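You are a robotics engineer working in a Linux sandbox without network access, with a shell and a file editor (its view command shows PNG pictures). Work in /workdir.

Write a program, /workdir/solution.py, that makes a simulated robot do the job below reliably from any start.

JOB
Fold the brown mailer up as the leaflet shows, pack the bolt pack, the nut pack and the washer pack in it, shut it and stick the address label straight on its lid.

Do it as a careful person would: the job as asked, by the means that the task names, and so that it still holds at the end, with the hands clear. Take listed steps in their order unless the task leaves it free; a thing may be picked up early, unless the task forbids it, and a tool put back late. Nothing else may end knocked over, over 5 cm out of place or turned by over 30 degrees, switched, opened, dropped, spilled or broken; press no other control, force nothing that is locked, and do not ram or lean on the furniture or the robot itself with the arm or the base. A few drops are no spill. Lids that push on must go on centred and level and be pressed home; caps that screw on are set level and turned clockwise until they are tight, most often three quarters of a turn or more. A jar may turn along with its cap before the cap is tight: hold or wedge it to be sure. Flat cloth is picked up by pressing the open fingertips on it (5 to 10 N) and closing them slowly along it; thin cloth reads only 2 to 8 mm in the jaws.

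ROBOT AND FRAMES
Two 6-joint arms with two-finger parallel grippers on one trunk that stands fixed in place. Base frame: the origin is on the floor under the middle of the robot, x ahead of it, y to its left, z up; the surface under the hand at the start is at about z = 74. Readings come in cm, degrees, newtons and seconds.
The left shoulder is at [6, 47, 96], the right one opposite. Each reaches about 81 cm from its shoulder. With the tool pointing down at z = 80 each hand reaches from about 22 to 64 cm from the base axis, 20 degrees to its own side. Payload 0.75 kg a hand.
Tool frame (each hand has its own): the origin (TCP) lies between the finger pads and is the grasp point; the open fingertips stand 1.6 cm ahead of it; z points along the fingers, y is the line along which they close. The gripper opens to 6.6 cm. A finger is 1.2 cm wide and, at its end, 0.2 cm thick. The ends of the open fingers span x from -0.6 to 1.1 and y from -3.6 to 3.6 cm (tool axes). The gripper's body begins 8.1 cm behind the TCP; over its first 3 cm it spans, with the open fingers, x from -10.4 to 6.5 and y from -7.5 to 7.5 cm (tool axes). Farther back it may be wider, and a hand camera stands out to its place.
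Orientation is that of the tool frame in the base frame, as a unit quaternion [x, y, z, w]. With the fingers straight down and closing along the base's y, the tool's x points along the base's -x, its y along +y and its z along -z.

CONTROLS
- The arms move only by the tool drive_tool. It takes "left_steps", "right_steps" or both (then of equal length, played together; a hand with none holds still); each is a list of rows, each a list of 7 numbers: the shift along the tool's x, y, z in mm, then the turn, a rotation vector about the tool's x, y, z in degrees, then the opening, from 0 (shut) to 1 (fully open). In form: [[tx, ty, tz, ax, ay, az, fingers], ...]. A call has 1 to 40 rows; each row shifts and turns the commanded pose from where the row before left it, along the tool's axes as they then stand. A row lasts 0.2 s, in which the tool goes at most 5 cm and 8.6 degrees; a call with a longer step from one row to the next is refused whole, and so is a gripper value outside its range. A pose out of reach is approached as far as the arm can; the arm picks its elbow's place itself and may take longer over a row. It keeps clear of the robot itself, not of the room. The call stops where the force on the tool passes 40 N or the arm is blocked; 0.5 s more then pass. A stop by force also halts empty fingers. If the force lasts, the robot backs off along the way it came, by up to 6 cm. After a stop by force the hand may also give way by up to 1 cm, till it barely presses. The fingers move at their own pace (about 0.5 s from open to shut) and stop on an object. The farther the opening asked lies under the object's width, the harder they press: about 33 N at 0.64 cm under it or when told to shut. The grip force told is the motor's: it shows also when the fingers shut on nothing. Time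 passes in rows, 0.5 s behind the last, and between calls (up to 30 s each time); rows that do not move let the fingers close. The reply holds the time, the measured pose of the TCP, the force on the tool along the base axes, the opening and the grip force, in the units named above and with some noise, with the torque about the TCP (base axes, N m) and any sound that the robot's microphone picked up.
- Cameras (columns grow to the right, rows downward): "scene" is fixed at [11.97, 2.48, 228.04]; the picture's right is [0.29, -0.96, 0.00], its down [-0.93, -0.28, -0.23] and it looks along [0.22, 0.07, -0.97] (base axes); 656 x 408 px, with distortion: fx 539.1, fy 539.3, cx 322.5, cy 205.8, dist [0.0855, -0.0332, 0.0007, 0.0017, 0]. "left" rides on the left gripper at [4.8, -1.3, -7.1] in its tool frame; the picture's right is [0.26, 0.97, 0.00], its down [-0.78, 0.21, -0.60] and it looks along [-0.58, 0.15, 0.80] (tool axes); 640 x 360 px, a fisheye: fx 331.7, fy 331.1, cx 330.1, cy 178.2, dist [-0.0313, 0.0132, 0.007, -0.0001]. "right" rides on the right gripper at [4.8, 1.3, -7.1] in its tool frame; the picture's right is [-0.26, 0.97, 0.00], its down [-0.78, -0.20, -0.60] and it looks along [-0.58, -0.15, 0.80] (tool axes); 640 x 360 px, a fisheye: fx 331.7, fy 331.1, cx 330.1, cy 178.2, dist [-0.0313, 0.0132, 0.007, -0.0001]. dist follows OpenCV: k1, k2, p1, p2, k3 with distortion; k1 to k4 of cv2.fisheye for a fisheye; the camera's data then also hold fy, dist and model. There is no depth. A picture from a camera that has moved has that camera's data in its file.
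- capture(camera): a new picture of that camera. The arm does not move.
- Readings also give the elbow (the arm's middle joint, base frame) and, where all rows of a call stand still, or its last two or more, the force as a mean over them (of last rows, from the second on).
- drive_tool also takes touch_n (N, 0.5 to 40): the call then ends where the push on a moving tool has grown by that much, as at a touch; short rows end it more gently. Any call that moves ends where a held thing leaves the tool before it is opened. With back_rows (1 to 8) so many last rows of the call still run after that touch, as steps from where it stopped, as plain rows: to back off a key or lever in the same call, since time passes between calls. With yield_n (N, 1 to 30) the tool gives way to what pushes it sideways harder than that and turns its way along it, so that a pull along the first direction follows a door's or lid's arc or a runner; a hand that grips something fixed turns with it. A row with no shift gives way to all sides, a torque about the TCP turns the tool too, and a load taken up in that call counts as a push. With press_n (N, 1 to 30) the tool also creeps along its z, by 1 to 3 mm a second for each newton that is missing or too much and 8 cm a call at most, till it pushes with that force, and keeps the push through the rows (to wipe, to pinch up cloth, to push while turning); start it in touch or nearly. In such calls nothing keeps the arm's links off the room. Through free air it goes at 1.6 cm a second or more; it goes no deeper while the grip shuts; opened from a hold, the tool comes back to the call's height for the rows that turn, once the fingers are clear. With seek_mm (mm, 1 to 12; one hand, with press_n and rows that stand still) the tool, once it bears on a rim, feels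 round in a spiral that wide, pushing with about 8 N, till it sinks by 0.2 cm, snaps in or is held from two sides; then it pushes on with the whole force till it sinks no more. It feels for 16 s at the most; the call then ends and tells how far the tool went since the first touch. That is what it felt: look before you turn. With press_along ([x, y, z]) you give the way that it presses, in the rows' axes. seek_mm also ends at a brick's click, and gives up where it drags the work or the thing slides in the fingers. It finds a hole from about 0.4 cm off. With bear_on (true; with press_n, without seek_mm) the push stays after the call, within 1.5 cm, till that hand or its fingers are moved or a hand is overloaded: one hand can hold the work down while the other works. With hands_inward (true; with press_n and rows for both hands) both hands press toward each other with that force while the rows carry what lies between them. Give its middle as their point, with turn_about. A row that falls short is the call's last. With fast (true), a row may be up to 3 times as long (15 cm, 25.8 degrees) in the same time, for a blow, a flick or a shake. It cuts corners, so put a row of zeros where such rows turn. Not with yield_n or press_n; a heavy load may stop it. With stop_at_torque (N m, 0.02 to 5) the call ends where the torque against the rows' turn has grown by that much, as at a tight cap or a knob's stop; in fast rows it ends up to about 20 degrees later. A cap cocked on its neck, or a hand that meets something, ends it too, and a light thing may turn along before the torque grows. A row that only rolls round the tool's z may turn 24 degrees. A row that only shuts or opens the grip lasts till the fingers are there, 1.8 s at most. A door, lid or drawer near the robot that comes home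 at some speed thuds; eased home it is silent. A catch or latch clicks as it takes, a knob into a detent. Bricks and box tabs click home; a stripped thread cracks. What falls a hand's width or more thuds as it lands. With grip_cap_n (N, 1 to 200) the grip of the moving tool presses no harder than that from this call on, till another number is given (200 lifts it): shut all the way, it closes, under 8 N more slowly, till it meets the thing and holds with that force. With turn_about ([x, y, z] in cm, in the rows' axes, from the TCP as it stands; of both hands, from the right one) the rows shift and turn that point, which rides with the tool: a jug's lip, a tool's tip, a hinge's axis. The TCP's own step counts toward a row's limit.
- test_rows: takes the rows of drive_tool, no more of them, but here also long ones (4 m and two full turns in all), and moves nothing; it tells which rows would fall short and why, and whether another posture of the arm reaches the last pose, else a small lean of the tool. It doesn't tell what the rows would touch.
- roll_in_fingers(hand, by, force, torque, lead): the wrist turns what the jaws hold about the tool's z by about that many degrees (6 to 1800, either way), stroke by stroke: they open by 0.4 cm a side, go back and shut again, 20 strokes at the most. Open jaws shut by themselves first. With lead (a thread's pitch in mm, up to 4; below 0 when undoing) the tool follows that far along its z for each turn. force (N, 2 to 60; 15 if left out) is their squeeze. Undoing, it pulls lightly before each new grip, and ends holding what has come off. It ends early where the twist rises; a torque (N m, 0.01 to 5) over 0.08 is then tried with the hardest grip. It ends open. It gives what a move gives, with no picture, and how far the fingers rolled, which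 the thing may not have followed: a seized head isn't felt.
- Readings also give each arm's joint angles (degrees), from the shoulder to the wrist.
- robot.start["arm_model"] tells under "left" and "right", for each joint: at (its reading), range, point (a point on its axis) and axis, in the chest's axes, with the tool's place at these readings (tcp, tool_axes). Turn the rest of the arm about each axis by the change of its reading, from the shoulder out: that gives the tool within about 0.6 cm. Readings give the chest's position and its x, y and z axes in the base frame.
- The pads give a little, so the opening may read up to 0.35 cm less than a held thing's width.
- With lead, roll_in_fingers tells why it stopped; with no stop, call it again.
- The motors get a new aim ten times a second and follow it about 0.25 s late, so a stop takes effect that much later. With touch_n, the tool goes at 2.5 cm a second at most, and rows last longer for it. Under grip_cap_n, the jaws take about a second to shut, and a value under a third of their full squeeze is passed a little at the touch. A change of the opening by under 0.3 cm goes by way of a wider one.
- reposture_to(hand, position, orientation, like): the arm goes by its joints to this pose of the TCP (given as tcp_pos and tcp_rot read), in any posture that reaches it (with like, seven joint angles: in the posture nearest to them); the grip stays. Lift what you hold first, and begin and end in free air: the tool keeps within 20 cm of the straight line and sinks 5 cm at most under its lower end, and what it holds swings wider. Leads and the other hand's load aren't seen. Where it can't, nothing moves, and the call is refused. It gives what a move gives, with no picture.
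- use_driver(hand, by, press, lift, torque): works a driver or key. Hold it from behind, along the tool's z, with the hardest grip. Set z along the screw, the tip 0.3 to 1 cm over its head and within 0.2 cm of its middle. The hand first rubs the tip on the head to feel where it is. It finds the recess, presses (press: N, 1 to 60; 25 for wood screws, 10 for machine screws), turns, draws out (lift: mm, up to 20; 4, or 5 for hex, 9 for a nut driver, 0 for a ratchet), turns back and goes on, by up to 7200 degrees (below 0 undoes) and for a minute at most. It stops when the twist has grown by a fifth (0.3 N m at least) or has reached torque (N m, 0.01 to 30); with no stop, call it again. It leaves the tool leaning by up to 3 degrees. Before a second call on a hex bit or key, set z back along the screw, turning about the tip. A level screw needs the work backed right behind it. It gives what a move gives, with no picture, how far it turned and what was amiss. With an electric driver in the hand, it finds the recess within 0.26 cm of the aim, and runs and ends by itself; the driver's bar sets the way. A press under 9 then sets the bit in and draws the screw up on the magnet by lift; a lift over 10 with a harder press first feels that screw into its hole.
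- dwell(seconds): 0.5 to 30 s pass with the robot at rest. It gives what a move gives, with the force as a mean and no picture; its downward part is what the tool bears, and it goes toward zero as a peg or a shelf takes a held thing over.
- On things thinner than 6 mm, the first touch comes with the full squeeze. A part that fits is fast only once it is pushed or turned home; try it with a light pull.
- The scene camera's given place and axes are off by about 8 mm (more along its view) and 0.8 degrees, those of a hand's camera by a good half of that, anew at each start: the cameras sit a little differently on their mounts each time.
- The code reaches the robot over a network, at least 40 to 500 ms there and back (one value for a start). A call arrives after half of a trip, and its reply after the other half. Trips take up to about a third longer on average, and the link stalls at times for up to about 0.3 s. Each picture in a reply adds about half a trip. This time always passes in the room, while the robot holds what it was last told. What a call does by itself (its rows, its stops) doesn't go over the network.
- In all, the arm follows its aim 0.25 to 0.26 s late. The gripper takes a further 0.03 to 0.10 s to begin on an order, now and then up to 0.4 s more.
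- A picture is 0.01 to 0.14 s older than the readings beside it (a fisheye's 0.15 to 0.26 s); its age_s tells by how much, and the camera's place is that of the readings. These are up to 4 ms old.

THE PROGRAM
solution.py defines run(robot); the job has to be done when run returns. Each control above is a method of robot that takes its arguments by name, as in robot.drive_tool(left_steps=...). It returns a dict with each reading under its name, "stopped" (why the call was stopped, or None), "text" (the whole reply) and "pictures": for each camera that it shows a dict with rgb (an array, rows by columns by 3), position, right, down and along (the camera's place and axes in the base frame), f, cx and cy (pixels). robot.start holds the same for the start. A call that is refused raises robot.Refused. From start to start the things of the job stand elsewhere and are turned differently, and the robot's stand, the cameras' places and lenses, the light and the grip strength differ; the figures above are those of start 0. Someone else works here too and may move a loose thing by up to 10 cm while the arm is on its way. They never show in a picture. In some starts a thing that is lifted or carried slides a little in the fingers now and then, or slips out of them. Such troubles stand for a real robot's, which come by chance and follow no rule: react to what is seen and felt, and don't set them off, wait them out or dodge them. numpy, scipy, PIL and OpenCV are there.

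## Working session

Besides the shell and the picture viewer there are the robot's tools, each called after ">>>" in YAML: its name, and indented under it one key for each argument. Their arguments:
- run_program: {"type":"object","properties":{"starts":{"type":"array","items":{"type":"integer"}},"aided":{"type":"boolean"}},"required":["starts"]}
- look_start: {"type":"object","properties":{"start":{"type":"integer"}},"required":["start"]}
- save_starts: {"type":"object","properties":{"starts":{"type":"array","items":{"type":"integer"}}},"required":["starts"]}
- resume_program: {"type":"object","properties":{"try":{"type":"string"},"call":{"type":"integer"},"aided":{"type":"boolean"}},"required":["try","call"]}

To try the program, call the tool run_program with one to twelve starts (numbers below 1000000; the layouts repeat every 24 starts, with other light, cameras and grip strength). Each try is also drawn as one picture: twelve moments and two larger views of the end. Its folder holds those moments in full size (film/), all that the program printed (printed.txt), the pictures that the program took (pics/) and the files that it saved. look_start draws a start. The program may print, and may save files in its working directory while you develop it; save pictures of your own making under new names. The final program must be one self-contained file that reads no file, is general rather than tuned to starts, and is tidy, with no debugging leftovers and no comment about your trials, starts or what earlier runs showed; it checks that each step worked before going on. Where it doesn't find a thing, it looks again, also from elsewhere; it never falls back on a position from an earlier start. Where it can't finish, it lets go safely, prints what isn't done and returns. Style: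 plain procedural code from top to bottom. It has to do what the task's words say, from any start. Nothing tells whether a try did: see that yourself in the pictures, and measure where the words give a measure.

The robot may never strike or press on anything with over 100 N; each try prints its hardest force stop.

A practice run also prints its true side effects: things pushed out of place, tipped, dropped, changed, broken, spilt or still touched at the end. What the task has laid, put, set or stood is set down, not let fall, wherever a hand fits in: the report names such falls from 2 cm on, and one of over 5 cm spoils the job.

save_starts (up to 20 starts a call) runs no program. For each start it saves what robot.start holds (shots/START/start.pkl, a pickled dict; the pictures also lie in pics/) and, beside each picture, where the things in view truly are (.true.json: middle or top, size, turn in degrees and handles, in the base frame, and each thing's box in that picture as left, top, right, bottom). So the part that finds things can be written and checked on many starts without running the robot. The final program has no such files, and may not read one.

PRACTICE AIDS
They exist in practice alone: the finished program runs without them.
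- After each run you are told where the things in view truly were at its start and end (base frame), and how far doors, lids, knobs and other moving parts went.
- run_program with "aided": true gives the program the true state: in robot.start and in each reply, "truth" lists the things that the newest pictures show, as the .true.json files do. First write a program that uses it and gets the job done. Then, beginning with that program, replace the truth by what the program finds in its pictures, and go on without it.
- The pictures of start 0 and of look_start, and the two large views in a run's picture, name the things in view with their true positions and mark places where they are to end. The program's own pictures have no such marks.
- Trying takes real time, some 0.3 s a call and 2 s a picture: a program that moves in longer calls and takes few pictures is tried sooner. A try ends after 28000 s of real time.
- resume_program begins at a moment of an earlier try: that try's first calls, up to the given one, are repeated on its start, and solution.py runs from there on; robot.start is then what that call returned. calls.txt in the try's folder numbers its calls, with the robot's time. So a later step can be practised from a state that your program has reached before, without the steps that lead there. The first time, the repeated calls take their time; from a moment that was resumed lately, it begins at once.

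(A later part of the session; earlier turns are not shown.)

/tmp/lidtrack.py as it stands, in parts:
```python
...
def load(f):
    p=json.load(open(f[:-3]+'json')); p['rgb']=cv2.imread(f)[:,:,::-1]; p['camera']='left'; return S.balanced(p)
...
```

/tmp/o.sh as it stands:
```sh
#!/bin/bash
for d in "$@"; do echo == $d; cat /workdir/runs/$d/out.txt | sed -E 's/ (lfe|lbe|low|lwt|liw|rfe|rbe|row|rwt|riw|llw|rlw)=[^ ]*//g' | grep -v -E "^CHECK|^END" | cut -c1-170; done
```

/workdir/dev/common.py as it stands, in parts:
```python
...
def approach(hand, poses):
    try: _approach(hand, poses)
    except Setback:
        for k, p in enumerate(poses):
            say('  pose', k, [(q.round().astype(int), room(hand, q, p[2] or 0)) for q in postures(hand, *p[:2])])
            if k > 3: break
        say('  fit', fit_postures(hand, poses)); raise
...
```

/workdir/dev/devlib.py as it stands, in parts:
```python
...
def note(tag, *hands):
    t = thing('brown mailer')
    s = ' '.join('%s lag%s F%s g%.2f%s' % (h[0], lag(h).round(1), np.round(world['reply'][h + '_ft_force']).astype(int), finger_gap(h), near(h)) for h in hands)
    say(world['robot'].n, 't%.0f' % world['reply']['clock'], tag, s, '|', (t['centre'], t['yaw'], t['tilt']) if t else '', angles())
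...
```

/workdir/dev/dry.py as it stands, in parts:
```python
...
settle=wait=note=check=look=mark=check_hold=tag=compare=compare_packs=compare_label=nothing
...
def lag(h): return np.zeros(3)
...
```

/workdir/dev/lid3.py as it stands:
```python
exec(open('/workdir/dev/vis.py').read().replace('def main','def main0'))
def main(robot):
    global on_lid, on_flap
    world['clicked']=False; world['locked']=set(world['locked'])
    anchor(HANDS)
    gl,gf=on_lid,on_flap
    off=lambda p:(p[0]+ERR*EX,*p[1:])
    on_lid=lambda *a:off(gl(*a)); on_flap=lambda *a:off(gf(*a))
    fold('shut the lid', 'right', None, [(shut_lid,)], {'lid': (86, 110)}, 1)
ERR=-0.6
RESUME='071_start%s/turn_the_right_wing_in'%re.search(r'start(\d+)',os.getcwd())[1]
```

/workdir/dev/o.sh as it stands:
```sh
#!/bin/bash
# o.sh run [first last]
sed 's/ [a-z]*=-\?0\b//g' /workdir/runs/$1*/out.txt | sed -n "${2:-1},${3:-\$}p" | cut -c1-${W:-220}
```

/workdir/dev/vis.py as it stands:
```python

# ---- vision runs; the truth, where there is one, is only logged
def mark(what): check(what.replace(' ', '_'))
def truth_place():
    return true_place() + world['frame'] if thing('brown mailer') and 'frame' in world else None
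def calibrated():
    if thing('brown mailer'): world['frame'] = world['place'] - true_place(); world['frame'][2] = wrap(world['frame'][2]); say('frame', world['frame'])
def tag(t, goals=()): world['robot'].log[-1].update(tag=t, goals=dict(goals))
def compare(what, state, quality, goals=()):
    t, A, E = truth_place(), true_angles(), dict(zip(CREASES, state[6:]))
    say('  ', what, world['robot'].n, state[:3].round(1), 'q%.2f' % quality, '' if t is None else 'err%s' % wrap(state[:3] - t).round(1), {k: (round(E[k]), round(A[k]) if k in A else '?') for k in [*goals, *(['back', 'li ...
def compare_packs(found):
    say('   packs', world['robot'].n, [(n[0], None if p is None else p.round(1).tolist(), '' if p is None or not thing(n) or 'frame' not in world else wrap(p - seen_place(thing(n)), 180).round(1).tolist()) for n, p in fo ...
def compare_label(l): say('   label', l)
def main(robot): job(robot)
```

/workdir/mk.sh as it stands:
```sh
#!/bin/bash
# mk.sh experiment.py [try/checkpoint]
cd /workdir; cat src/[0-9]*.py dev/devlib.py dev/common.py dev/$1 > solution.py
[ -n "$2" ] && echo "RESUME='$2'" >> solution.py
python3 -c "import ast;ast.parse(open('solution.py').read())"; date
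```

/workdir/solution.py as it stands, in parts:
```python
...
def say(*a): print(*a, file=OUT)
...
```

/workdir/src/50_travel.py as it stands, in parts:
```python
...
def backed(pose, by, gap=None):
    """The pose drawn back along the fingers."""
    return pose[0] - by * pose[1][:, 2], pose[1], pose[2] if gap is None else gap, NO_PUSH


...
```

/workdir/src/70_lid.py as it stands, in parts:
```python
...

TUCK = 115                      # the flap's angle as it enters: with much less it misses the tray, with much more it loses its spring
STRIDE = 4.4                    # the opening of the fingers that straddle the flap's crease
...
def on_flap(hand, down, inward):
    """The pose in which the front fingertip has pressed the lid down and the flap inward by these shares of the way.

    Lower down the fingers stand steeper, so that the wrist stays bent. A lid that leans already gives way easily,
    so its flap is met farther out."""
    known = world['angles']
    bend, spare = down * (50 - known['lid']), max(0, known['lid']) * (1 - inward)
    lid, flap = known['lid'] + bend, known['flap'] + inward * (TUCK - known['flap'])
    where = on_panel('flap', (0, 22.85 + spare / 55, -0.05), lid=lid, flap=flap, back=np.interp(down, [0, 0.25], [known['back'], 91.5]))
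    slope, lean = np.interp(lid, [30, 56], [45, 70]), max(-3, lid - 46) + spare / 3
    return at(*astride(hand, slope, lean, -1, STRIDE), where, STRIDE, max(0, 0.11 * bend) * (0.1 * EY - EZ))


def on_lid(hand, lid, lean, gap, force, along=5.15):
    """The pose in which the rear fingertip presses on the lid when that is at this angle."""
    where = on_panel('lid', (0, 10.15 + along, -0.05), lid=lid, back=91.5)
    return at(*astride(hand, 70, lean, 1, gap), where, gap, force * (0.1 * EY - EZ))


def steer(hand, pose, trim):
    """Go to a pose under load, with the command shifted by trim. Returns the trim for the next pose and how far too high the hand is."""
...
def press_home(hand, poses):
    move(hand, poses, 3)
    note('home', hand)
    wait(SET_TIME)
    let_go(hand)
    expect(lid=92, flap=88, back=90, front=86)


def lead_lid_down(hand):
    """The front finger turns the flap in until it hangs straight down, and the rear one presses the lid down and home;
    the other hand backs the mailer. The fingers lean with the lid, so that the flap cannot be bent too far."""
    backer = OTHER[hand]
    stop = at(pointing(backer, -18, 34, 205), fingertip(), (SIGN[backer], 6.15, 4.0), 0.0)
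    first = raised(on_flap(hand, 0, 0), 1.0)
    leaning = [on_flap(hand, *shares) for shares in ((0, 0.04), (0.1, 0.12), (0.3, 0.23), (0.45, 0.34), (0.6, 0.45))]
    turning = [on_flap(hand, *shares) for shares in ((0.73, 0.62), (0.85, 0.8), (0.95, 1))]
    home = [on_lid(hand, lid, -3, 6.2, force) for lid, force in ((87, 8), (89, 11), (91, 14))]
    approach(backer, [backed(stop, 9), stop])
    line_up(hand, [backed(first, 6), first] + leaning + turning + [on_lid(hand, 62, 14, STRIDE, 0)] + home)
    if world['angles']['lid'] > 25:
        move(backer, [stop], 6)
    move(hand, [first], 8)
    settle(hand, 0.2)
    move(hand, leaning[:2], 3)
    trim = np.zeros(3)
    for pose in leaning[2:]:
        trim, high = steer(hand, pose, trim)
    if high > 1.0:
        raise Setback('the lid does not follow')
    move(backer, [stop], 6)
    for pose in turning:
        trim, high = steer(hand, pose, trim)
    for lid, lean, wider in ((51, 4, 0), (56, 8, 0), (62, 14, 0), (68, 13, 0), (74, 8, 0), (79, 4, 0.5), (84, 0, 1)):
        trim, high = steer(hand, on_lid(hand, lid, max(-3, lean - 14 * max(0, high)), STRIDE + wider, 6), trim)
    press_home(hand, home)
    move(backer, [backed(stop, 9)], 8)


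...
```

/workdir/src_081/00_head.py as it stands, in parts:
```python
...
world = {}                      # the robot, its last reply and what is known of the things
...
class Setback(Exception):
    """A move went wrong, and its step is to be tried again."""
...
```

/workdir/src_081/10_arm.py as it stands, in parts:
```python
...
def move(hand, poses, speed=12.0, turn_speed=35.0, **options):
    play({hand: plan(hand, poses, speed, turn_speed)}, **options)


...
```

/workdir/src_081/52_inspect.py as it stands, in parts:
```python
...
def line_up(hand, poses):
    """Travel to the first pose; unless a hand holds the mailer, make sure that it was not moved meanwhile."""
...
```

>>> resume_program:
  try: "071_start107"
  call: 465
  aided: true

```text
start 107: the program ran to its end; ended at 956 s after 53 calls; force stops 0; side effects: none; picture: runs/090_start107/film.png
truly, at the start (base frame, cm): brown mailer middle [30.1, 2.2, 74.1], turned -82.0 degrees; bolt pack middle [46.0, 26.0, 75.0], turned 56.0 degrees; brown mailer inside top [30.5, 2.3, 74.3], turned -82.0 degrees; nut pack middle [60.7, 34.5, 74.9], turned 49.0 degrees; washer pack middle [49.6, 16.9, 74.9], turned -40.0 degrees; address label middle [43.7, -35.5, 81.5], turned -99.0 degrees; brown mailer right back ear middle [39.0, -7.1, 74.1], turned to 0.0 degrees (shut 90.0, open 0.0); brown mailer right outer wall middle [31.7, -8.8, 74.1], turned to -0.0 degrees (shut 90.0, open 0.0); brown mailer right wall top middle [32.1, -11.6, 74.1], turned to -0.0 degrees (shut 90.0, open 0.0); brown mailer back wall middle [37.7, 3.3, 74.1], turned to -0.0 degrees (shut 90.0, open 0.0); brown mailer right inner wall middle [32.5, -14.3, 74.1], turned to 0.0 degrees (shut 90.0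, open 0.0); brown mailer right lid wing middle [46.5, -4.7, 74.1], turned to 0.0 degrees (shut 90.0, open 0.0); brown mailer right front ear middle [24.1, -9.2, 74.1], turned to -0.0 degrees (shut 90.0, open 0.0); brown mailer lid middle [45.1, 4.4, 74.1], turned to -0.0 degrees (shut 90.0, open 0.0); brown mailer front wall middle [22.5, 1.1, 74.1], turned to 0.0 degrees (shut 90.0, open 0.0); brown mailer left back ear middle [36.0, 13.7, 74.1], turned to 0.0 degrees (shut 90.0, open 0.0)
truly, at the end (base frame, cm): brown mailer middle [44.1, 1.9, 74.1], turned -87.0 degrees; address label middle [43.7, -35.5, 81.5], turned -99.0 degrees; brown mailer left lid wing middle [43.7, 9.1, 80.7], turned to 95.7 degrees (shut 90.0, open 0.0); brown mailer left wall top middle [43.7, 10.1, 79.1], turned to 94.4 degrees (shut 90.0, open 0.0); brown mailer left outer wall middle [43.7, 10.4, 76.7], turned to 89.5 degrees (shut 90.0, open 0.0); brown mailer lid middle [45.1, 1.9, 82.1], turned to 52.2 degrees (shut 90.0, open 0.0); brown mailer back wall middle [49.2, 2.1, 76.7], turned to 91.5 degrees (shut 90.0, open 0.0); brown mailer tuck flap middle [39.0, 1.6, 84.5], turned to 51.0 degrees (shut 90.0, open 0.0); brown mailer right lid wing middle [44.3, -5.4, 80.7], turned to 96.6 degrees (shut 90.0, open 0.0); brown mailer right wall top middle [44.5, -6.4, 79.1], turned to 94.6 degrees (shut 90.0, open 0.0); brown mailer front wall middle [39.0, 1.6, 76.6], turned to 91.5 degrees (shut 90.0, open 0.0); brown mailer right inner wall middle [44.5, -6.0, 76.7], turned to 84.6 degrees (shut 90.0, open 0.0); brown mailer right outer wall middle [44.5, -6.7, 76.7], turned to 89.5 degrees (shut 90.0, open 0.0); leaflet middle [69.3, -14.0, 87.3], turned -95.0 degrees; label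 feeder middle [48.2, -36.2, 77.7], turned -99.0 degrees
truly, parts that move: brown mailer right back ear turns from 90 (shut) to 0 (open) degrees: 0 at the start, 0 to 0 on the way, 0 at the end; brown mailer right outer wall turns from 90 (shut) to 0 (open) degrees: -0 at the start, -0 to 89.5 on the way, 89.5 at the end; brown mailer right wall top turns from 90 (shut) to 0 (open) degrees: -0 at the start, -0 to 94.6 on the way, 94.6 at the end; brown mailer back wall turns from 90 (shut) to 0 (open) degrees: -0 at the start, -0 to 91.6 on the way, 91.5 at the end; brown mailer right inner wall turns from 90 (shut) to 0 (open) degrees: 0 at the start, 0 to 84.6 on the way, 84.6 at the end; brown mailer right lid wing turns from 90 (shut) to 0 (open) degrees: 0 at the start, 0 to 96.7 on the way, 96.6 at the end; brown mailer right front ear turns from 90 (shut) to 0 (open) degrees: -0 at the start, -0 to -0 on the way, -0 at the end; brown mailer lid turns from 90 (shut) to 0 (open) degrees: -0 at the start, -0.8 to 86.3 on the way, 52.2 at the end
```

```bash
cd /workdir; /tmp/o.sh $(ls runs|tail -1) | sed -E 's/F\[[^]]*\]//g;s/l lag.*\|/|/'; grep -v "stroke\|first place\|lift the front" /tmp/dry1.txt | cut -c1-200
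```

```text
== 090_start107
   line 476 [ 43.3   2.  -89.1] q0.49 err[ 0.1  0.1 -0.1] {'back': (85, 85), 'lid': (0, -1)}
   inspect 481 [ 43.2   2.  -89.8] q0.94 err[-0.   0.1 -0.8] {'back': (85, 85), 'lid': (0, -1)}
   line 487 [ 43.3   2.  -89.5] q0.93 err[ 0.   0.1 -0.5] {'back': (85, 85), 'lid': (0, -1)}
   miss [ 0.24 -0.12 -0.29] [0. 0. 0.]
491 t915 steered r lag[ 0.2 -0.1 -0.3]  g4.40 | ([43.7, 2.1, 74.1], -89.0, 0) bw=92 l=9 tf=88
   miss [ 0.41 -0.24  0.07] [-0.17  0.08  0.2 ]
492 t916 steered r lag[ 0.6 -0.3 -0.1]  g4.44 | ([43.7, 2.1, 74.1], -89.0, 0) fw=90 bw=92 l=16 tf=87
   miss [ 0.21 -0.17 -0.07] [-0.46  0.25  0.15]
493 t917 steered r lag[ 0.7 -0.4 -0.2]  g4.44 | ([43.7, 2.1, 74.1], -89.0, 0) fw=90 bw=92 l=27 tf=88
   miss [-0.2   0.01 -0.15] [-0.6   0.36  0.2 ]
495 t921 steered r lag[ 0.4 -0.3 -0.4]  g4.44 | ([43.7, 2.1, 74.1], -89.0, 0) fw=90 bw=92 l=38 tf=85
   miss [-0.37  0.27 -0.19] [-0.46  0.35  0.31]
496 t923 steered r lag[ 0.1 -0.1 -0.5]  g4.40 | ([43.7, 2.1, 74.1], -89.0, 0) fw=90 bw=92 l=48 tf=86
   miss [-0.6   0.26 -0.09] [-0.2   0.16  0.44]
497 t924 steered r lag[-0.4  0.1 -0.5]  g4.40 | ([43.7, 2.1, 74.1], -89.0, 0) fw=90 bw=92 l=53 tf=89
   miss [-0.52  0.25  0.08] [ 0.22 -0.02  0.5 ]
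498 t925 steered r lag[-0.7  0.3 -0.4]  g4.44 | ([44.0, 2.1, 74.1], -90.0, 0) fw=90 bw=92 l=58 tf=93
   miss [-0.17  0.16 -0.2 ] [ 0.59 -0.2   0.45]
499 t926 steered r lag[-0.8  0.4 -0.6]  g4.40 | ([44.3, 2.0, 74.1], -88.0, 0) fw=90 bw=92 l=64 tf=94
   miss [-0.23  0.02 -0.31] [ 0.7  -0.3   0.59]
500 t928 steered r lag[-0.9  0.3 -0.9]  g4.44 | ([44.3, 1.9, 74.1], -88.0, 0) fw=90 bw=92 l=70 tf=90
   miss [-0.07 -0.03  0.09] [ 0.86 -0.32  0.8 ]
501 t928 steered r lag[-0.9  0.3 -0.7]  g4.40 | ([44.3, 1.9, 74.1], -88.0, 0) fw=90 bw=92 l=71 tf=88
   miss [ 0.   -0.04 -0.02] [ 0.91 -0.3   0.74]
502 t929 steered r lag[-0.9  0.3 -0.8]  g4.37 | ([44.3, 1.9, 74.1], -88.0, 0) fw=90 bw=92 l=76 tf=74
   miss [ 0.43 -0.16  0.07] [ 0.91 -0.27  0.75]
503 t931 steered r lag[-0.5  0.1 -0.7]  g4.88 | ([44.4, 1.9, 74.1], -88.0, 0) fw=90 bw=92 l=79 tf=64
   miss [ 0.58 -0.27  0.08] [ 0.61 -0.16  0.7 ]
504 t932 steered r lag[-0.  -0.1 -0.6]  g5.37 | ([44.4, 1.9, 74.1], -88.0, 0) fw=90 bw=92 l=83 tf=63
505 t935 home r lag[ 0.8 -0.2  0.3]  g6.14 | ([44.4, 1.9, 74.1], -88.0, 0) fw=91 bw=92 l=86 tf=43
   inspect 515 [ 43.7   1.8 -87.4] q0.73 err[-0.   0.1 -0.4] {'lid': (51, 52), 'back': (92, 92)}
   inspect 518 [ 43.7   1.7 -87.3] q0.73 err[-0.   0.  -0.4] {'lid': (52, 52), 'back': (91, 92)}
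NOT DONE shut the lid
FAILED GiveUp('could not shut the lid') 
START 0 leaflet 72 feeder -30 [ 46.  -15.7 -14. ] views [5, 5]
   pitch 25
   time 666 cpu 16
START 1 leaflet 66 feeder -25 [ 28.   -7.3 -96. ] views [5, 5]
   pitch 25
   time 669 cpu 14
START 2 leaflet 61 feeder -36 [ 33.3 -13.9 -73. ] views [5, 5]
   lay the washer pack aside l pick_pack LEAFLET 0.8
   pitch 25
   time 665 cpu 12
START 4 leaflet 73 feeder -30 [  43.3   -5.8 -162. ] views [5, 5]
   pitch 25
   time 661 cpu 13
START 6 leaflet 60 feeder -28 [ 40.5  -0.7 156. ] views [5, 5]
   NOT DONE slide the blank to its place
   roll the right wall in r roll_side FEEDER 1.0
   pitch 25
   time 690 cpu 15
START 8 leaflet 73 feeder -33 [ 42.7 -12.   65. ] views [5, 5]
   drag bolt pack
   NOT DONE lay the bolt pack aside
   NOT DONE slide the blank to its place
   pitch 25
   time 705 cpu 17
```

```bash
cd /workdir; for r in 090 088 084; do cat runs/${r}_start107/out.txt | grep -E "steered|tucked|backed" | sed -E 's/ (lfe|lbe|low|lwt|liw|rfe|rbe|row|rwt|riw|llw|rlw|fw)=[^ ]*//g; s/ r lag.*l lag/ L/' | cut -c1-120; done; python3 - <<'E'
import pickle,glob
for r in ('090','088','084'):
    L=pickle.load(open(glob.glob('/workdir/runs/%s*/log.pkl'%r)[0],'rb'))
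    print(r,[(e['n'],e['r']['left_tcp_pos'][0],e['r']['left_tcp_pos'][2]) for e in L if 484<e['n']<503 and 'left_tcp_pos' in e['r']])
E
```

```text
491 t915 steered L[ 0.  -0.1  0.2] F[-8  3  3] g0.00 | ([43.7, 2.1, 74.1], -89.0, 0) bw=92 l=9 tf=88
492 t916 steered L[ 0.1 -0.1  0.2] F[-8  3  3] g0.00 | ([43.7, 2.1, 74.1], -89.0, 0) bw=92 l=16 tf=87
493 t917 steered L[ 0.  -0.1  0.2] F[-7  2  2] g0.00 | ([43.7, 2.1, 74.1], -89.0, 0) bw=92 l=27 tf=88
495 t921 steered L[-0.   0.1  0.3] F[-12   8   4] g0.00 | ([43.7, 2.1, 74.1], -89.0, 0) bw=92 l=38 tf=85
496 t923 steered L[0.  0.  0.3] F[-12   8   4] g0.00 | ([43.7, 2.1, 74.1], -89.0, 0) bw=92 l=48 tf=86
497 t924 steered L[0.  0.  0.3] F[-11   7   4] g0.00 | ([43.7, 2.1, 74.1], -89.0, 0) bw=92 l=53 tf=89
498 t925 steered L[0.  0.  0.3] F[-11   7   4] g0.00 | ([44.0, 2.1, 74.1], -90.0, 0) bw=92 l=58 tf=93
499 t926 steered L[0.2 0.1 0.3] F[-12   7   4] g0.00 | ([44.3, 2.0, 74.1], -88.0, 0) bw=92 l=64 tf=94
500 t928 steered L[0.2 0.  0.3] F[-3  3  2] g0.00 | ([44.3, 1.9, 74.1], -88.0, 0) bw=92 l=70 tf=90
501 t928 steered L[0.2 0.  0.3] F[-3  3  2] g0.00 | ([44.3, 1.9, 74.1], -88.0, 0) bw=92 l=71 tf=88
502 t929 steered L[0.2 0.  0.3] F[-4  3  2] g0.00 | ([44.3, 1.9, 74.1], -88.0, 0) bw=92 l=76 tf=74
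503 t931 steered L[0.2 0.  0.3] F[-2  2  2] g0.00 | ([44.4, 1.9, 74.1], -88.0, 0) bw=92 l=79 tf=64
504 t932 steered L[0.2 0.  0.3] F[-2  3  3] g0.00 | ([44.4, 1.9, 74.1], -88.0, 0) bw=92 l=83 tf=63
482 t902 steered L[-0.1 -0.3  0.1] F[-4  1  2] g0.00 | ([43.7, 2.1, 74.1], -89.0, 0) bw=89 l=10 tf=84
483 t903 steered L[-0.1 -0.3  0.1] F[-3  1  2] g0.00 | ([43.7, 2.1, 74.1], -89.0, 0) bw=92 l=11 tf=93
484 t905 steered L[-0.2 -0.2  0.1] F[-14   7   3] g0.00 | ([43.7, 2.1, 74.1], -89.0, 0) bw=92 l=20 tf=98
486 t909 steered L[0.1 0.1 0.3] F[-11   8   4] g0.00 | ([43.7, 2.1, 74.1], -89.0, 0) bw=92 l=32 tf=101
487 t910 steered L[0.2 0.1 0.3] F[-6  4  2] g0.00 | ([43.6, 2.1, 74.1], -89.0, 0) bw=92 l=41 tf=110
488 t912 steered L[0.2 0.1 0.3] F[-6  4  3] g0.00 | ([43.6, 2.1, 74.1], -89.0, 0) bw=92 l=45 tf=119
489 t913 steered L[0.2 0.1 0.3] F[-5  5  2] g0.00 | ([43.6, 2.1, 74.1], -89.0, 0) bw=92 l=49 tf=122
490 t914 steered L[0.2 0.1 0.3] F[-5  4  3] g0.00 | ([43.6, 2.1, 74.1], -89.0, 0) bw=92 l=55 tf=121
491 t915 steered L[0.2 0.1 0.3] F[-4  3  3] g0.00 | ([43.6, 2.1, 74.1], -89.0, 0) bw=92 l=61 tf=121
492 t916 steered L[0.2 0.1 0.3] F[-5  4  3] g0.00 | ([43.6, 2.1, 74.1], -89.0, 0) bw=92 l=66 tf=120
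493 t918 steered L[0.1 0.  0.3] F[-4  4  3] g0.00 | ([43.7, 2.1, 74.1], -89.0, 0) bw=92 l=80 tf=100
494 t920 steered L[0.2 0.  0.3] F[0 1 1] g0.00 | ([43.5, 1.9, 74.1], -88.0, 0) bw=92 l=89 tf=90
488 t912 backed l lag[0.3 0.3 0.4] F[-10   9   6] g0.00 | ([43.6, 2.0, 74.1], -90.0, 0) bw=92 l=23 tf=97
489 t914 tucked L[0.2 0.2 0.4] F[-9  8  5] g0.00 | ([43.6, 2.0, 74.1], -90.0, 0) bw=92 l=37 tf=98
490 t916 tucked L[0.1 0.1 0.3] F[-9  7  4] g0.00 | ([43.4, 2.0, 74.1], -90.0, 0) bw=92 l=49 tf=105
491 t917 tucked L[0.1 0.  0.3] F[-8  6  3] g0.00 | ([43.4, 2.0, 74.1], -90.0, 0) bw=92 l=60 tf=109
492 t918 tucked L[0.1 0.  0.3] F[-8  7  4] g0.00 | ([43.4, 2.0, 74.1], -90.0, 0) bw=92 l=68 tf=106
493 t919 tucked L[0.1 0.  0.3] F[-7  6  4] g0.00 | ([43.4, 2.0, 74.1], -90.0, 0) bw=92 l=74 tf=104
494 t920 tucked L[ 0.1 -0.   0.3] F[-6  6  3] g0.00 | ([43.4, 2.0, 74.1], -90.0, 0) bw=92 l=80 tf=98
495 t922 tucked L[ 0.1 -0.1  0.3] F[-6  6  3] g0.00 | ([43.4, 2.0, 74.1], -90.0, 0) bw=92 l=91 tf=88
090 [(485, 50.52, 83.09), (486, 50.54, 83.09), (488, 50.59, 83.1), (489, 50.6, 83.1), (490, 50.62, 83.09), (491, 50.63, 83.09), (492, 50.64, 83.09), (493, 50.62, 83.09), (494, 48.18, 78.14), (495, 48.2, 78.14), (496, 48.22, 78.15), (497, 48.22, 78.14), (498, 48.25, 78.15), (499, 48.38, 78.2), (500, 48.41, 78.21), (501, 48.41, 78.21), (502, 48.42, 78.21)]
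088 [(485, 48.01, 78.16), (486, 47.97, 78.19), (487, 47.99, 78.2), (488, 47.99, 78.2), (489, 47.99, 78.17), (490, 47.99, 78.17), (491, 47.98, 78.16), (492, 47.98, 78.16), (493, 47.97, 78.15), (494, 48.03, 78.16), (495, 48.02, 78.14), (496, 47.98, 78.09), (497, 47.97, 78.08), (498, 50.14, 82.91), (499, 50.11, 82.92), (500, 50.1, 82.94), (501, 50.1, 82.95), (502, 50.09, 82.96)]
084 [(485, 49.65, 83.12), (486, 49.66, 83.12), (487, 49.68, 83.11), (488, 47.8, 78.32), (489, 47.75, 78.28), (490, 47.66, 78.24), (491, 47.64, 78.23), (492, 47.64, 78.2), (493, 47.64, 78.2), (494, 47.64, 78.2), (495, 47.62, 78.2), (496, 47.68, 78.2), (497, 47.69, 78.19), (498, 47.66, 78.19), (499, 49.76, 82.82), (500, 49.76, 82.91), (501, 49.75, 82.93), (502, 49.75, 82.95)]
```

```bash
cd /workdir; python3 - <<'E'
p='src/70_lid.py'; s=open(p).read()
s=s.replace("TUCK = 115 ","TUCK = 118 ").replace("along=5.15)","along=4.95)").replace("6.15, 4.0)","5.85, 4.0)")
a=s.index("    leaning = [on_flap"); b=s.index("    press_home(hand, home)")
s=s[:a]+'''    leaning = [on_flap(hand, *shares) for shares in ((0, 0.04), (0.1, 0.12), (0.3, 0.24), (0.58, 0.48))]
    turning = [on_flap(hand, *shares) for shares in ((0.7, 0.66), (0.82, 0.84), (0.94, 1))]
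    home = [on_lid(hand, lid, -3, 6.2, force, 5.3) for lid, force in ((87, 8), (89, 11), (91, 14))]
    approach(backer, [backed(stop, 9), stop])
    line_up(hand, [backed(first, 6), first] + leaning + turning + [on_lid(hand, 62, 11, STRIDE, 0)] + home)
    if world['angles']['lid'] > 25:
        move(backer, [stop], 6)
    move(hand, [first], 8)
    settle(hand, 0.2)
    move(hand, leaning, 3)
    note('lid', hand)
    if lag(hand)[2] > 1.0:
        raise Setback('the lid does not follow')
    move(backer, [stop], 6)
    trim = np.zeros(3)
    for pose in turning:
        trim, high = steer(hand, pose, trim)
    for lid, lean, wider in ((51, 1, 0), (56, 5, 0), (62, 11, 0), (68, 11, 0), (74, 7, 0), (79, 4, 0.6), (84, 0, 1.2)):
        trim, high = steer(hand, on_lid(hand, lid, max(-3, lean - 14 * max(0, high)), STRIDE + wider, 6), trim)
'''+s[b:]
s=s.replace("max(-3, lid - 46)","max(-3, lid - 47)")
open(p,'w').write(s)
E
python3 dev/dry.py 11 | cut -c1-150; sed -i 's/ERR=-0.6/ERR=-0.5/' dev/lid3.py; ./mk.sh lid3.py
```

```text
START 11 leaflet 57 feeder -29 [ 30.1   2.2 -82. ] views [5, 5]
   first place [ 33.53  -2.5  -55.  ]
   stroke 5 5 [27.95 18.86 76.  ] [ 32.55 -14.07  76.  ]
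   NOT DONE lift the front wall
   pitch 25
   time 660 cpu 11
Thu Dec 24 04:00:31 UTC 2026
```

>>> resume_program:
  try: "071_start107"
  call: 465
  aided: true

```text
start 107: the program ran to its end; ended at 936 s after 39 calls; force stops 0; side effects: none; picture: runs/091_start107/film.png
truly, at the start (base frame, cm): brown mailer middle [30.1, 2.2, 74.1], turned -82.0 degrees; bolt pack middle [46.0, 26.0, 75.0], turned 56.0 degrees; brown mailer inside top [30.5, 2.3, 74.3], turned -82.0 degrees; nut pack middle [60.7, 34.5, 74.9], turned 49.0 degrees; washer pack middle [49.6, 16.9, 74.9], turned -40.0 degrees; address label middle [43.7, -35.5, 81.5], turned -99.0 degrees; brown mailer right back ear middle [39.0, -7.1, 74.1], turned to 0.0 degrees (shut 90.0, open 0.0); brown mailer right outer wall middle [31.7, -8.8, 74.1], turned to -0.0 degrees (shut 90.0, open 0.0); brown mailer right wall top middle [32.1, -11.6, 74.1], turned to -0.0 degrees (shut 90.0, open 0.0); brown mailer back wall middle [37.7, 3.3, 74.1], turned to -0.0 degrees (shut 90.0, open 0.0); brown mailer right inner wall middle [32.5, -14.3, 74.1], turned to 0.0 degrees (shut 90.0, open 0.0); brown mailer right lid wing middle [46.5, -4.7, 74.1], turned to 0.0 degrees (shut 90.0, open 0.0); brown mailer right front ear middle [24.1, -9.2, 74.1], turned to -0.0 degrees (shut 90.0, open 0.0); brown mailer lid middle [45.1, 4.4, 74.1], turned to -0.0 degrees (shut 90.0, open 0.0); brown mailer front wall middle [22.5, 1.1, 74.1], turned to 0.0 degrees (shut 90.0, open 0.0); brown mailer left back ear middle [36.0, 13.7, 74.1], turned to 0.0 degrees (shut 90.0, open 0.0)
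truly, at the end (base frame, cm): brown mailer middle [43.5, 2.1, 74.1], turned -89.0 degrees; address label middle [43.7, -35.5, 81.5], turned -99.0 degrees; brown mailer left wall top middle [43.3, 10.3, 79.1], turned to 94.0 degrees (shut 90.0, open 0.0); brown mailer left lid wing middle [43.3, 9.3, 77.1], turned to 95.7 degrees (shut 90.0, open 0.0); brown mailer left outer wall middle [43.3, 10.7, 76.7], turned to 89.5 degrees (shut 90.0, open 0.0); brown mailer left inner wall middle [43.3, 9.9, 76.7], turned to 85.1 degrees (shut 90.0, open 0.0); brown mailer back wall middle [48.5, 2.2, 76.7], turned to 91.5 degrees (shut 90.0, open 0.0); brown mailer lid middle [43.5, 2.1, 78.9], turned to 91.1 degrees (shut 90.0, open 0.0); brown mailer right wall top middle [43.6, -6.2, 79.1], turned to 94.6 degrees (shut 90.0, open 0.0); brown mailer right lid wing middle [43.6, -5.2, 77.1], turned to 96.6 degrees (shut 90.0, open 0.0); brown mailer right outer wall middle [43.6, -6.5, 76.7], turned to 89.5 degrees (shut 90.0, open 0.0); brown mailer right inner wall middle [43.6, -5.8, 76.7], turned to 84.6 degrees (shut 90.0, open 0.0); brown mailer tuck flap middle [38.6, 1.9, 76.5], turned to 88.4 degrees (shut 90.0, open 0.0); brown mailer front wall middle [38.3, 2.0, 76.6], turned to 88.8 degrees (shut 90.0, open 0.0); leaflet middle [69.3, -14.0, 87.3], turned -95.0 degrees; label feeder middle [48.2, -36.2, 77.7], turned -99.0 degrees
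truly, parts that move: brown mailer right back ear turns from 90 (shut) to 0 (open) degrees: 0 at the start, 0 to 0 on the way, 0 at the end; brown mailer right outer wall turns from 90 (shut) to 0 (open) degrees: -0 at the start, -0 to 89.5 on the way, 89.5 at the end; brown mailer right wall top turns from 90 (shut) to 0 (open) degrees: -0 at the start, -0 to 94.6 on the way, 94.6 at the end; brown mailer back wall turns from 90 (shut) to 0 (open) degrees: -0 at the start, -0 to 91.6 on the way, 91.5 at the end; brown mailer right inner wall turns from 90 (shut) to 0 (open) degrees: 0 at the start, 0 to 84.6 on the way, 84.6 at the end; brown mailer right lid wing turns from 90 (shut) to 0 (open) degrees: 0 at the start, 0 to 96.7 on the way, 96.6 at the end; brown mailer right front ear turns from 90 (shut) to 0 (open) degrees: -0 at the start, -0 to -0 on the way, -0 at the end; brown mailer lid turns from 90 (shut) to 0 (open) degrees: -0 at the start, -0.8 to 91.2 on the way, 91.1 at the end
```

```bash
cd /workdir; /tmp/o.sh $(ls runs|tail -1) | sed -E 's/F\[[^]]*\]//g;s/l lag.*\|/|/'; python3 dev/final.py
```

```text
== 091_start107
   line 476 [ 43.2   1.7 -89.4] q0.61 err[-0.1 -0.2  0.4] {'back': (85, 85), 'lid': (0, -1)}
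481 t902 lid r lag[ 0.5 -0.1  0.2]  g4.44 | ([43.7, 2.1, 74.1], -90.0, 0) fw=90 bw=92 l=23 tf=92
   miss [0.23 0.   0.11] [0. 0. 0.]
483 t906 steered r lag[0.2 0.  0.1]  g4.44 | ([43.7, 2.1, 74.1], -90.0, 0) bw=92 l=32 tf=94
   miss [ 0.07  0.07 -0.04] [-0.16 -0.   -0.08]
484 t908 steered r lag[0.2 0.1 0. ]  g4.44 | ([43.7, 2.1, 74.1], -90.0, 0) fw=90 bw=92 l=42 tf=98
   miss [-0.19  0.07 -0.04] [-0.21 -0.05 -0.05]
485 t909 steered r lag[0.  0.1 0. ]  g4.44 | ([43.7, 2.1, 74.1], -90.0, 0) fw=90 bw=92 l=49 tf=101
   miss [-0.33  0.12 -0.03] [-0.07 -0.1  -0.02]
486 t910 steered r lag[-0.3  0.2 -0. ]  g4.44 | ([43.7, 2.1, 74.1], -90.0, 0) fw=90 bw=92 l=56 tf=106
   miss [-0.28  0.16 -0.23] [ 0.16 -0.19 -0.  ]
487 t911 steered r lag[-0.4  0.4 -0.2]  g4.44 | ([43.7, 2.1, 74.1], -90.0, 0) fw=90 bw=92 l=62 tf=107
   miss [-0.23  0.14 -0.26] [ 0.35 -0.3   0.16]
488 t912 steered r lag[-0.6  0.4 -0.4]  g4.48 | ([43.7, 2.1, 74.1], -89.0, 0) fw=90 bw=92 l=67 tf=106
   miss [-0.03  0.09  0.1 ] [ 0.51 -0.4   0.34]
489 t913 steered r lag[-0.5  0.5 -0.2]  g4.48 | ([43.7, 2.1, 74.1], -89.0, 0) fw=90 bw=92 l=68 tf=106
   miss [-0.06  0.08  0.24] [ 0.54 -0.46  0.27]
490 t914 steered r lag[-0.6  0.5 -0. ]  g4.44 | ([43.7, 2.1, 74.1], -89.0, 0) fw=90 bw=92 l=72 tf=102
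   miss [ 0.35 -0.25 -0.15] [ 0.58 -0.52  0.1 ]
491 t915 steered r lag[-0.2  0.3 -0.3]  g5.03 | ([43.7, 2.0, 74.1], -89.0, 0) fw=90 bw=92 l=80 tf=98
   miss [ 0.52 -0.35 -0.15] [ 0.34 -0.35  0.21]
492 t916 steered r lag[ 0.2 -0.  -0.4]  g5.70 | ([43.7, 2.0, 74.1], -89.0, 0) fw=89 bw=92 l=84 tf=95
493 t918 home r lag[ 0.7 -0.4 -0.2]  g6.14 | ([43.6, 2.0, 74.1], -90.0, 0) fw=89 bw=92 l=91 tf=88
   inspect 504 [ 42.8   1.9 -88.4] q0.90 err[-0.3  0.   0.5] {'lid': (90, 91), 'back': (91, 92)}
504 t936 DONE shut the lid  | ([43.5, 2.1, 74.1], -89.0, 0) bw=92 l=91
undefined set()
unused {'pixel'}
unused in find_fingertips {'pixel'}
twice set() lines 2474 longest 155 over 140: 16
```

```bash
cd /workdir; cp -r src src_092; cp solution.py src_092/final.py; grep -c "say(\|note(" solution.py
```

```text
0
```

>>> run_program:
  starts: [144,145,146,148,149,150,152,153,155,157,160,161]
  aided: false

```text
start 144: the program ran to its end; ended at 1067 s after 559 calls; force stops 0; side effects: none; picture: runs/092_start144/film.png
truly, at the start (base frame, cm): brown mailer middle [46.0, -15.7, 74.1], turned -14.0 degrees; bolt pack middle [59.5, 15.0, 75.0], turned 42.0 degrees; brown mailer inside top [46.1, -15.3, 74.3], turned -14.0 degrees; nut pack middle [60.0, 27.5, 74.9], turned -42.0 degrees; washer pack middle [43.8, 25.1, 74.9], turned 103.0 degrees; address label middle [52.4, -40.9, 81.5], turned -59.0 degrees; brown mailer left inner wall middle [29.8, -11.5, 74.1], turned to -0.0 degrees (shut 90.0, open 0.0); brown mailer left wall top middle [32.5, -12.2, 74.1], turned to -0.0 degrees (shut 90.0, open 0.0); brown mailer left outer wall middle [35.2, -12.9, 74.1], turned to -0.0 degrees (shut 90.0, open 0.0); brown mailer left front ear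 middle [34.0, -20.3, 74.1], turned to -0.0 degrees (shut 90.0, open 0.0); brown mailer left back ear middle [37.7, -5.8, 74.1], turned to 0.0 degrees (shut 90.0, open 0.0); brown mailer left lid wing middle [40.9, 1.4, 74.1], turned to 0.0 degrees (shut 90.0, open 0.0); brown mailer front wall middle [44.1, -23.0, 74.1], turned to 0.0 degrees (shut 90.0, open 0.0); brown mailer back wall middle [47.9, -8.2, 74.1], turned to -0.0 degrees (shut 90.0, open 0.0); brown mailer tuck flap middle [51.6, 5.9, 74.1], turned to -0.0 degrees (shut 90.0, open 0.0); brown mailer lid middle [49.8, -1.0, 74.1], turned to -0.0 degrees (shut 90.0, open 0.0)
truly, at the end (base frame, cm): brown mailer middle [44.6, 1.7, 74.1], turned -88.0 degrees; brown mailer inside top [45.0, 1.7, 74.3], turned -88.0 degrees; address label middle [44.9, 1.1, 79.1], turned -88.0 degrees; label feeder middle [56.3, -38.6, 77.7], turned -59.0 degrees; brown mailer left wall top middle [44.3, 10.0, 79.1], turned to 91.1 degrees (shut 90.0, open 0.0); brown mailer left outer wall middle [44.3, 10.3, 76.7], turned to 89.4 degrees (shut 90.0, open 0.0); brown mailer right wall top middle [44.8, -6.5, 79.1], turned to 93.4 degrees (shut 90.0, open 0.0); brown mailer left inner wall middle [44.3, 9.6, 76.7], turned to 88.1 degrees (shut 90.0, open 0.0); brown mailer left lid wing middle [44.3, 8.9, 77.1], turned to 97.5 degrees (shut 90.0, open 0.0); yellow refill tube middle [44.5, 56.7, 77.0], turned -76.0 degrees; brown mailer right outer wall middle [44.8, -6.9, 76.7], turned to 89.5 degrees (shut 90.0, open 0.0); red refill tube middle [51.2, 56.5, 77.0], turned -73.0 degrees; brown mailer right inner wall middle [44.8, -6.1, 76.7], turned to 85.7 degrees (shut 90.0, open 0.0); brown mailer right lid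 wing middle [44.8, -5.4, 77.1], turned to 99.1 degrees (shut 90.0, open 0.0); brown mailer lid middle [44.6, 1.7, 78.9], turned to 91.2 degrees (shut 90.0, open 0.0); red refill tube middle [44.5, 63.5, 77.0], turned -108.0 degrees
truly, parts that move: brown mailer left inner wall turns from 90 (shut) to 0 (open) degrees: -0 at the start, -0 to 109.7 on the way, 88.1 at the end; brown mailer left wall top turns from 90 (shut) to 0 (open) degrees: -0 at the start, -0.1 to 97.9 on the way, 91.1 at the end; brown mailer left outer wall turns from 90 (shut) to 0 (open) degrees: -0 at the start, -0.6 to 90.4 on the way, 89.4 at the end; brown mailer left front ear turns from 90 (shut) to 0 (open) degrees: -0 at the start, -28.4 to 161.4 on the way, 89.4 at the end; brown mailer left back ear turns from 90 (shut) to 0 (open) degrees: 0 at the start, -0.2 to 145.3 on the way, 89.4 at the end; brown mailer left lid wing turns from 90 (shut) to 0 (open) degrees: 0 at the start, -18.2 to 168.2 on the way, 97.5 at the end; brown mailer front wall turns from 90 (shut) to 0 (open) degrees: 0 at the start, 0 to 148.9 on the way, 88.4 at the end; brown mailer back wall turns from 90 (shut) to 0 (open) degrees: -0 at the start, -0 to 132.4 on the way, 91.5 at the end
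The mailer is folded, packed, shut and labelled.

start 145: the program ran to its end; ended at 968 s after 571 calls; force stops 0; side effects: none; picture: runs/092_start145/film.png
truly, at the start (base frame, cm): brown mailer middle [28.0, -7.3, 74.1], turned -96.0 degrees; bolt pack middle [49.5, 7.6, 75.0], turned 24.0 degrees; brown mailer inside top [28.4, -7.4, 74.3], turned -96.0 degrees; nut pack middle [53.4, 31.0, 74.9], turned 124.0 degrees; washer pack middle [30.9, 15.7, 74.9], turned 30.0 degrees; address label middle [48.5, -35.7, 81.5], turned -59.0 degrees; brown mailer right back ear middle [34.3, -18.5, 74.1], turned to 0.0 degrees (shut 90.0, open 0.0); brown mailer right lid wing middle [42.1, -18.2, 74.1], turned to 0.0 degrees (shut 90.0, open 0.0); brown mailer back wall middle [35.7, -8.2, 74.1], turned to -0.0 degrees (shut 90.0, open 0.0); brown mailer lid middle [43.1, -9.0, 74.1], turned to -0.0 degrees (shut 90.0, open 0.0); brown mailer right outer wall middle [26.8, -18.3, 74.1], turned to -0.0 degrees (shut 90.0, open 0.0); brown mailer right wall top middle [26.5, -21.2, 74.1], turned to -0.0 degrees (shut 90.0, open 0.0); brown mailer right inner wall middle [26.2, -23.9, 74.1], turned to 0.0 degrees (shut 90.0, open 0.0); brown mailer tuck flap middle [50.2, -9.8, 74.1], turned to -0.0 degrees (shut 90.0, open 0.0); brown mailer left inner wall middle [29.9, 9.3, 74.1], turned to 0.0 degrees (shut 90.0, open 0.0); brown mailer left wall top middle [29.6, 6.5, 74.1], turned to -0.0 degrees (shut 90.0, open 0.0)
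truly, at the end (base frame, cm): brown mailer middle [43.3, 0.7, 74.1], turned -90.0 degrees; brown mailer inside top [43.7, 0.7, 74.3], turned -90.0 degrees; address label middle [43.5, 0.8, 79.1], turned -90.0 degrees; label feeder middle [52.3, -33.4, 77.7], turned -59.0 degrees; red refill tube middle [41.2, 51.5, 77.0], turned -73.0 degrees; yellow refill tube middle [34.5, 51.7, 77.0], turned -76.0 degrees; brown mailer left wall top middle [43.4, 8.9, 79.1], turned to 93.2 degrees (shut 90.0, open 0.0); blue refill tube middle [48.4, 51.6, 77.0], turned -95.0 degrees; brown mailer right wall top middle [43.3, -7.6, 79.1], turned to 94.6 degrees (shut 90.0, open 0.0); brown mailer left outer wall middle [43.4, 9.3, 76.7], turned to 89.4 degrees (shut 90.0, open 0.0); brown mailer left inner wall middle [43.4, 8.6, 76.7], turned to 85.9 degrees (shut 90.0, open 0.0); brown mailer left lid wing middle [43.4, 7.9, 77.1], turned to 95.7 degrees (shut 90.0, open 0.0); brown mailer right outer wall middle [43.3, -7.9, 76.7], turned to 89.5 degrees (shut 90.0, open 0.0); brown mailer right inner wall middle [43.3, -7.2, 76.7], turned to 84.6 degrees (shut 90.0, open 0.0); brown mailer right lid wing middle [43.3, -6.6, 77.1], turned to 96.8 degrees (shut 90.0, open 0.0); blue refill tube middle [41.3, 58.1, 77.0], turned -58.0 degrees
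truly, parts that move: brown mailer right back ear turns from 90 (shut) to 0 (open) degrees: 0 at the start, 0 to 154.7 on the way, 89.4 at the end; brown mailer right lid wing turns from 90 (shut) to 0 (open) degrees: 0 at the start, -1.5 to 167.8 on the way, 96.8 at the end; brown mailer back wall turns from 90 (shut) to 0 (open) degrees: -0 at the start, -0 to 126.9 on the way, 91.2 at the end; brown mailer lid turns from 90 (shut) to 0 (open) degrees: -0 at the start, -0.5 to 91.5 on the way, 91.5 at the end; brown mailer right outer wall turns from 90 (shut) to 0 (open) degrees: -0 at the start, -0.1 to 90.5 on the way, 89.5 at the end; brown mailer right wall top turns from 90 (shut) to 0 (open) degrees: -0 at the start, -0.1 to 99 on the way, 94.6 at the end; brown mailer right inner wall turns from 90 (shut) to 0 (open) degrees: 0 at the start, 0 to 110.1 on the way, 84.6 at the end; brown mailer tuck flap turns from 90 (shut) to 0 (open) degrees: -0 at the start, -0 to 122.2 on the way, 88 at the end
The mailer is folded, packed, shut and labelled.

start 146: the program ran to its end; ended at 112 s after 73 calls; force stops 0; side effects: none; picture: runs/092_start146/film.png
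truly, at the start (base frame, cm): brown mailer middle [33.3, -13.9, 74.1], turned -73.0 degrees; bolt pack middle [40.3, 4.2, 75.0], turned 68.0 degrees; brown mailer inside top [33.6, -13.7, 74.3], turned -73.0 degrees; nut pack middle [30.7, 12.6, 74.9], turned -127.0 degrees; washer pack middle [56.5, 21.1, 74.9], turned 157.0 degrees; address label middle [46.8, -46.0, 81.5], turned -60.0 degrees; brown mailer right outer wall middle [36.5, -24.5, 74.1], turned to -0.0 degrees (shut 90.0, open 0.0); brown mailer right wall top middle [37.3, -27.2, 74.1], turned to -0.0 degrees (shut 90.0, open 0.0); brown mailer right back ear middle [43.5, -21.7, 74.1], turned to 0.0 degrees (shut 90.0, open 0.0); brown mailer right front ear middle [29.1, -26.1, 74.1], turned to -0.0 degrees (shut 90.0, open 0.0); brown mailer right inner wall middle [38.1, -29.8, 74.1], turned to 0.0 degrees (shut 90.0, open 0.0); brown mailer back wall middle [40.6, -11.6, 74.1], turned to -0.0 degrees (shut 90.0, open 0.0); brown mailer front wall middle [26.0, -16.1, 74.1], turned to 0.0 degrees (shut 90.0, open 0.0); brown mailer right lid wing middle [50.5, -18.3, 74.1], turned to 0.0 degrees (shut 90.0, open 0.0); brown mailer lid middle [47.8, -9.5, 74.1], turned to -0.0 degrees (shut 90.0, open 0.0); brown mailer left outer wall middle [30.0, -3.2, 74.1], turned to -0.0 degrees (shut 90.0, open 0.0)
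truly, at the end (base frame, cm): brown mailer middle [33.3, -13.9, 74.1], turned -73.0 degrees; bolt pack middle [40.3, 4.2, 75.0], turned 68.0 degrees; brown mailer inside top [33.6, -13.7, 74.3], turned -73.0 degrees; nut pack middle [30.7, 12.6, 74.9], turned -127.0 degrees; washer pack middle [61.8, 19.7, 74.9], turned 159.0 degrees; address label middle [46.8, -46.0, 81.5], turned -60.0 degrees; brown mailer right inner wall middle [38.1, -29.8, 74.1], turned to 0.0 degrees (shut 90.0, open 0.0); brown mailer right wall top middle [37.3, -27.2, 74.1], turned to -0.0 degrees (shut 90.0, open 0.0); brown mailer right outer wall middle [36.5, -24.5, 74.1], turned to -0.0 degrees (shut 90.0, open 0.0); label feeder middle [50.7, -43.8, 77.7], turned -60.0 degrees; brown mailer right front ear middle [29.1, -26.1, 74.1], turned to -0.0 degrees (shut 90.0, open 0.0); brown mailer right back ear middle [43.5, -21.7, 74.1], turned to 0.0 degrees (shut 90.0, open 0.0); red refill tube middle [41.2, 51.5, 77.0], turned -73.0 degrees; yellow refill tube middle [34.5, 51.7, 77.0], turned -76.0 degrees; blue refill tube middle [48.4, 51.6, 77.0], turned -95.0 degrees; brown mailer right lid wing middle [50.5, -18.3, 74.1], turned to 0.0 degrees (shut 90.0, open 0.0)
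truly, parts that move: brown mailer right outer wall turns from 90 (shut) to 0 (open) degrees: -0 at the start, -0 to -0 on the way, -0 at the end; brown mailer right wall top turns from 90 (shut) to 0 (open) degrees: -0 at the start, -0 to -0 on the way, -0 at the end; brown mailer right back ear turns from 90 (shut) to 0 (open) degrees: 0 at the start, 0 to 0 on the way, 0 at the end; brown mailer right front ear turns from 90 (shut) to 0 (open) degrees: -0 at the start, -0 to -0 on the way, -0 at the end; brown mailer right inner wall turns from 90 (shut) to 0 (open) degrees: 0 at the start, 0 to 0 on the way, 0 at the end; brown mailer back wall turns from 90 (shut) to 0 (open) degrees: -0 at the start, -0 to -0 on the way, -0 at the end; brown mailer front wall turns from 90 (shut) to 0 (open) degrees: 0 at the start, 0 to 0 on the way, 0 at the end; brown mailer right lid wing turns from 90 (shut) to 0 (open) degrees: 0 at the start, 0 to 0 on the way, 0 at the end
lay the washer pack aside: the left hand finds no way to [62.9 18.7 83.2]
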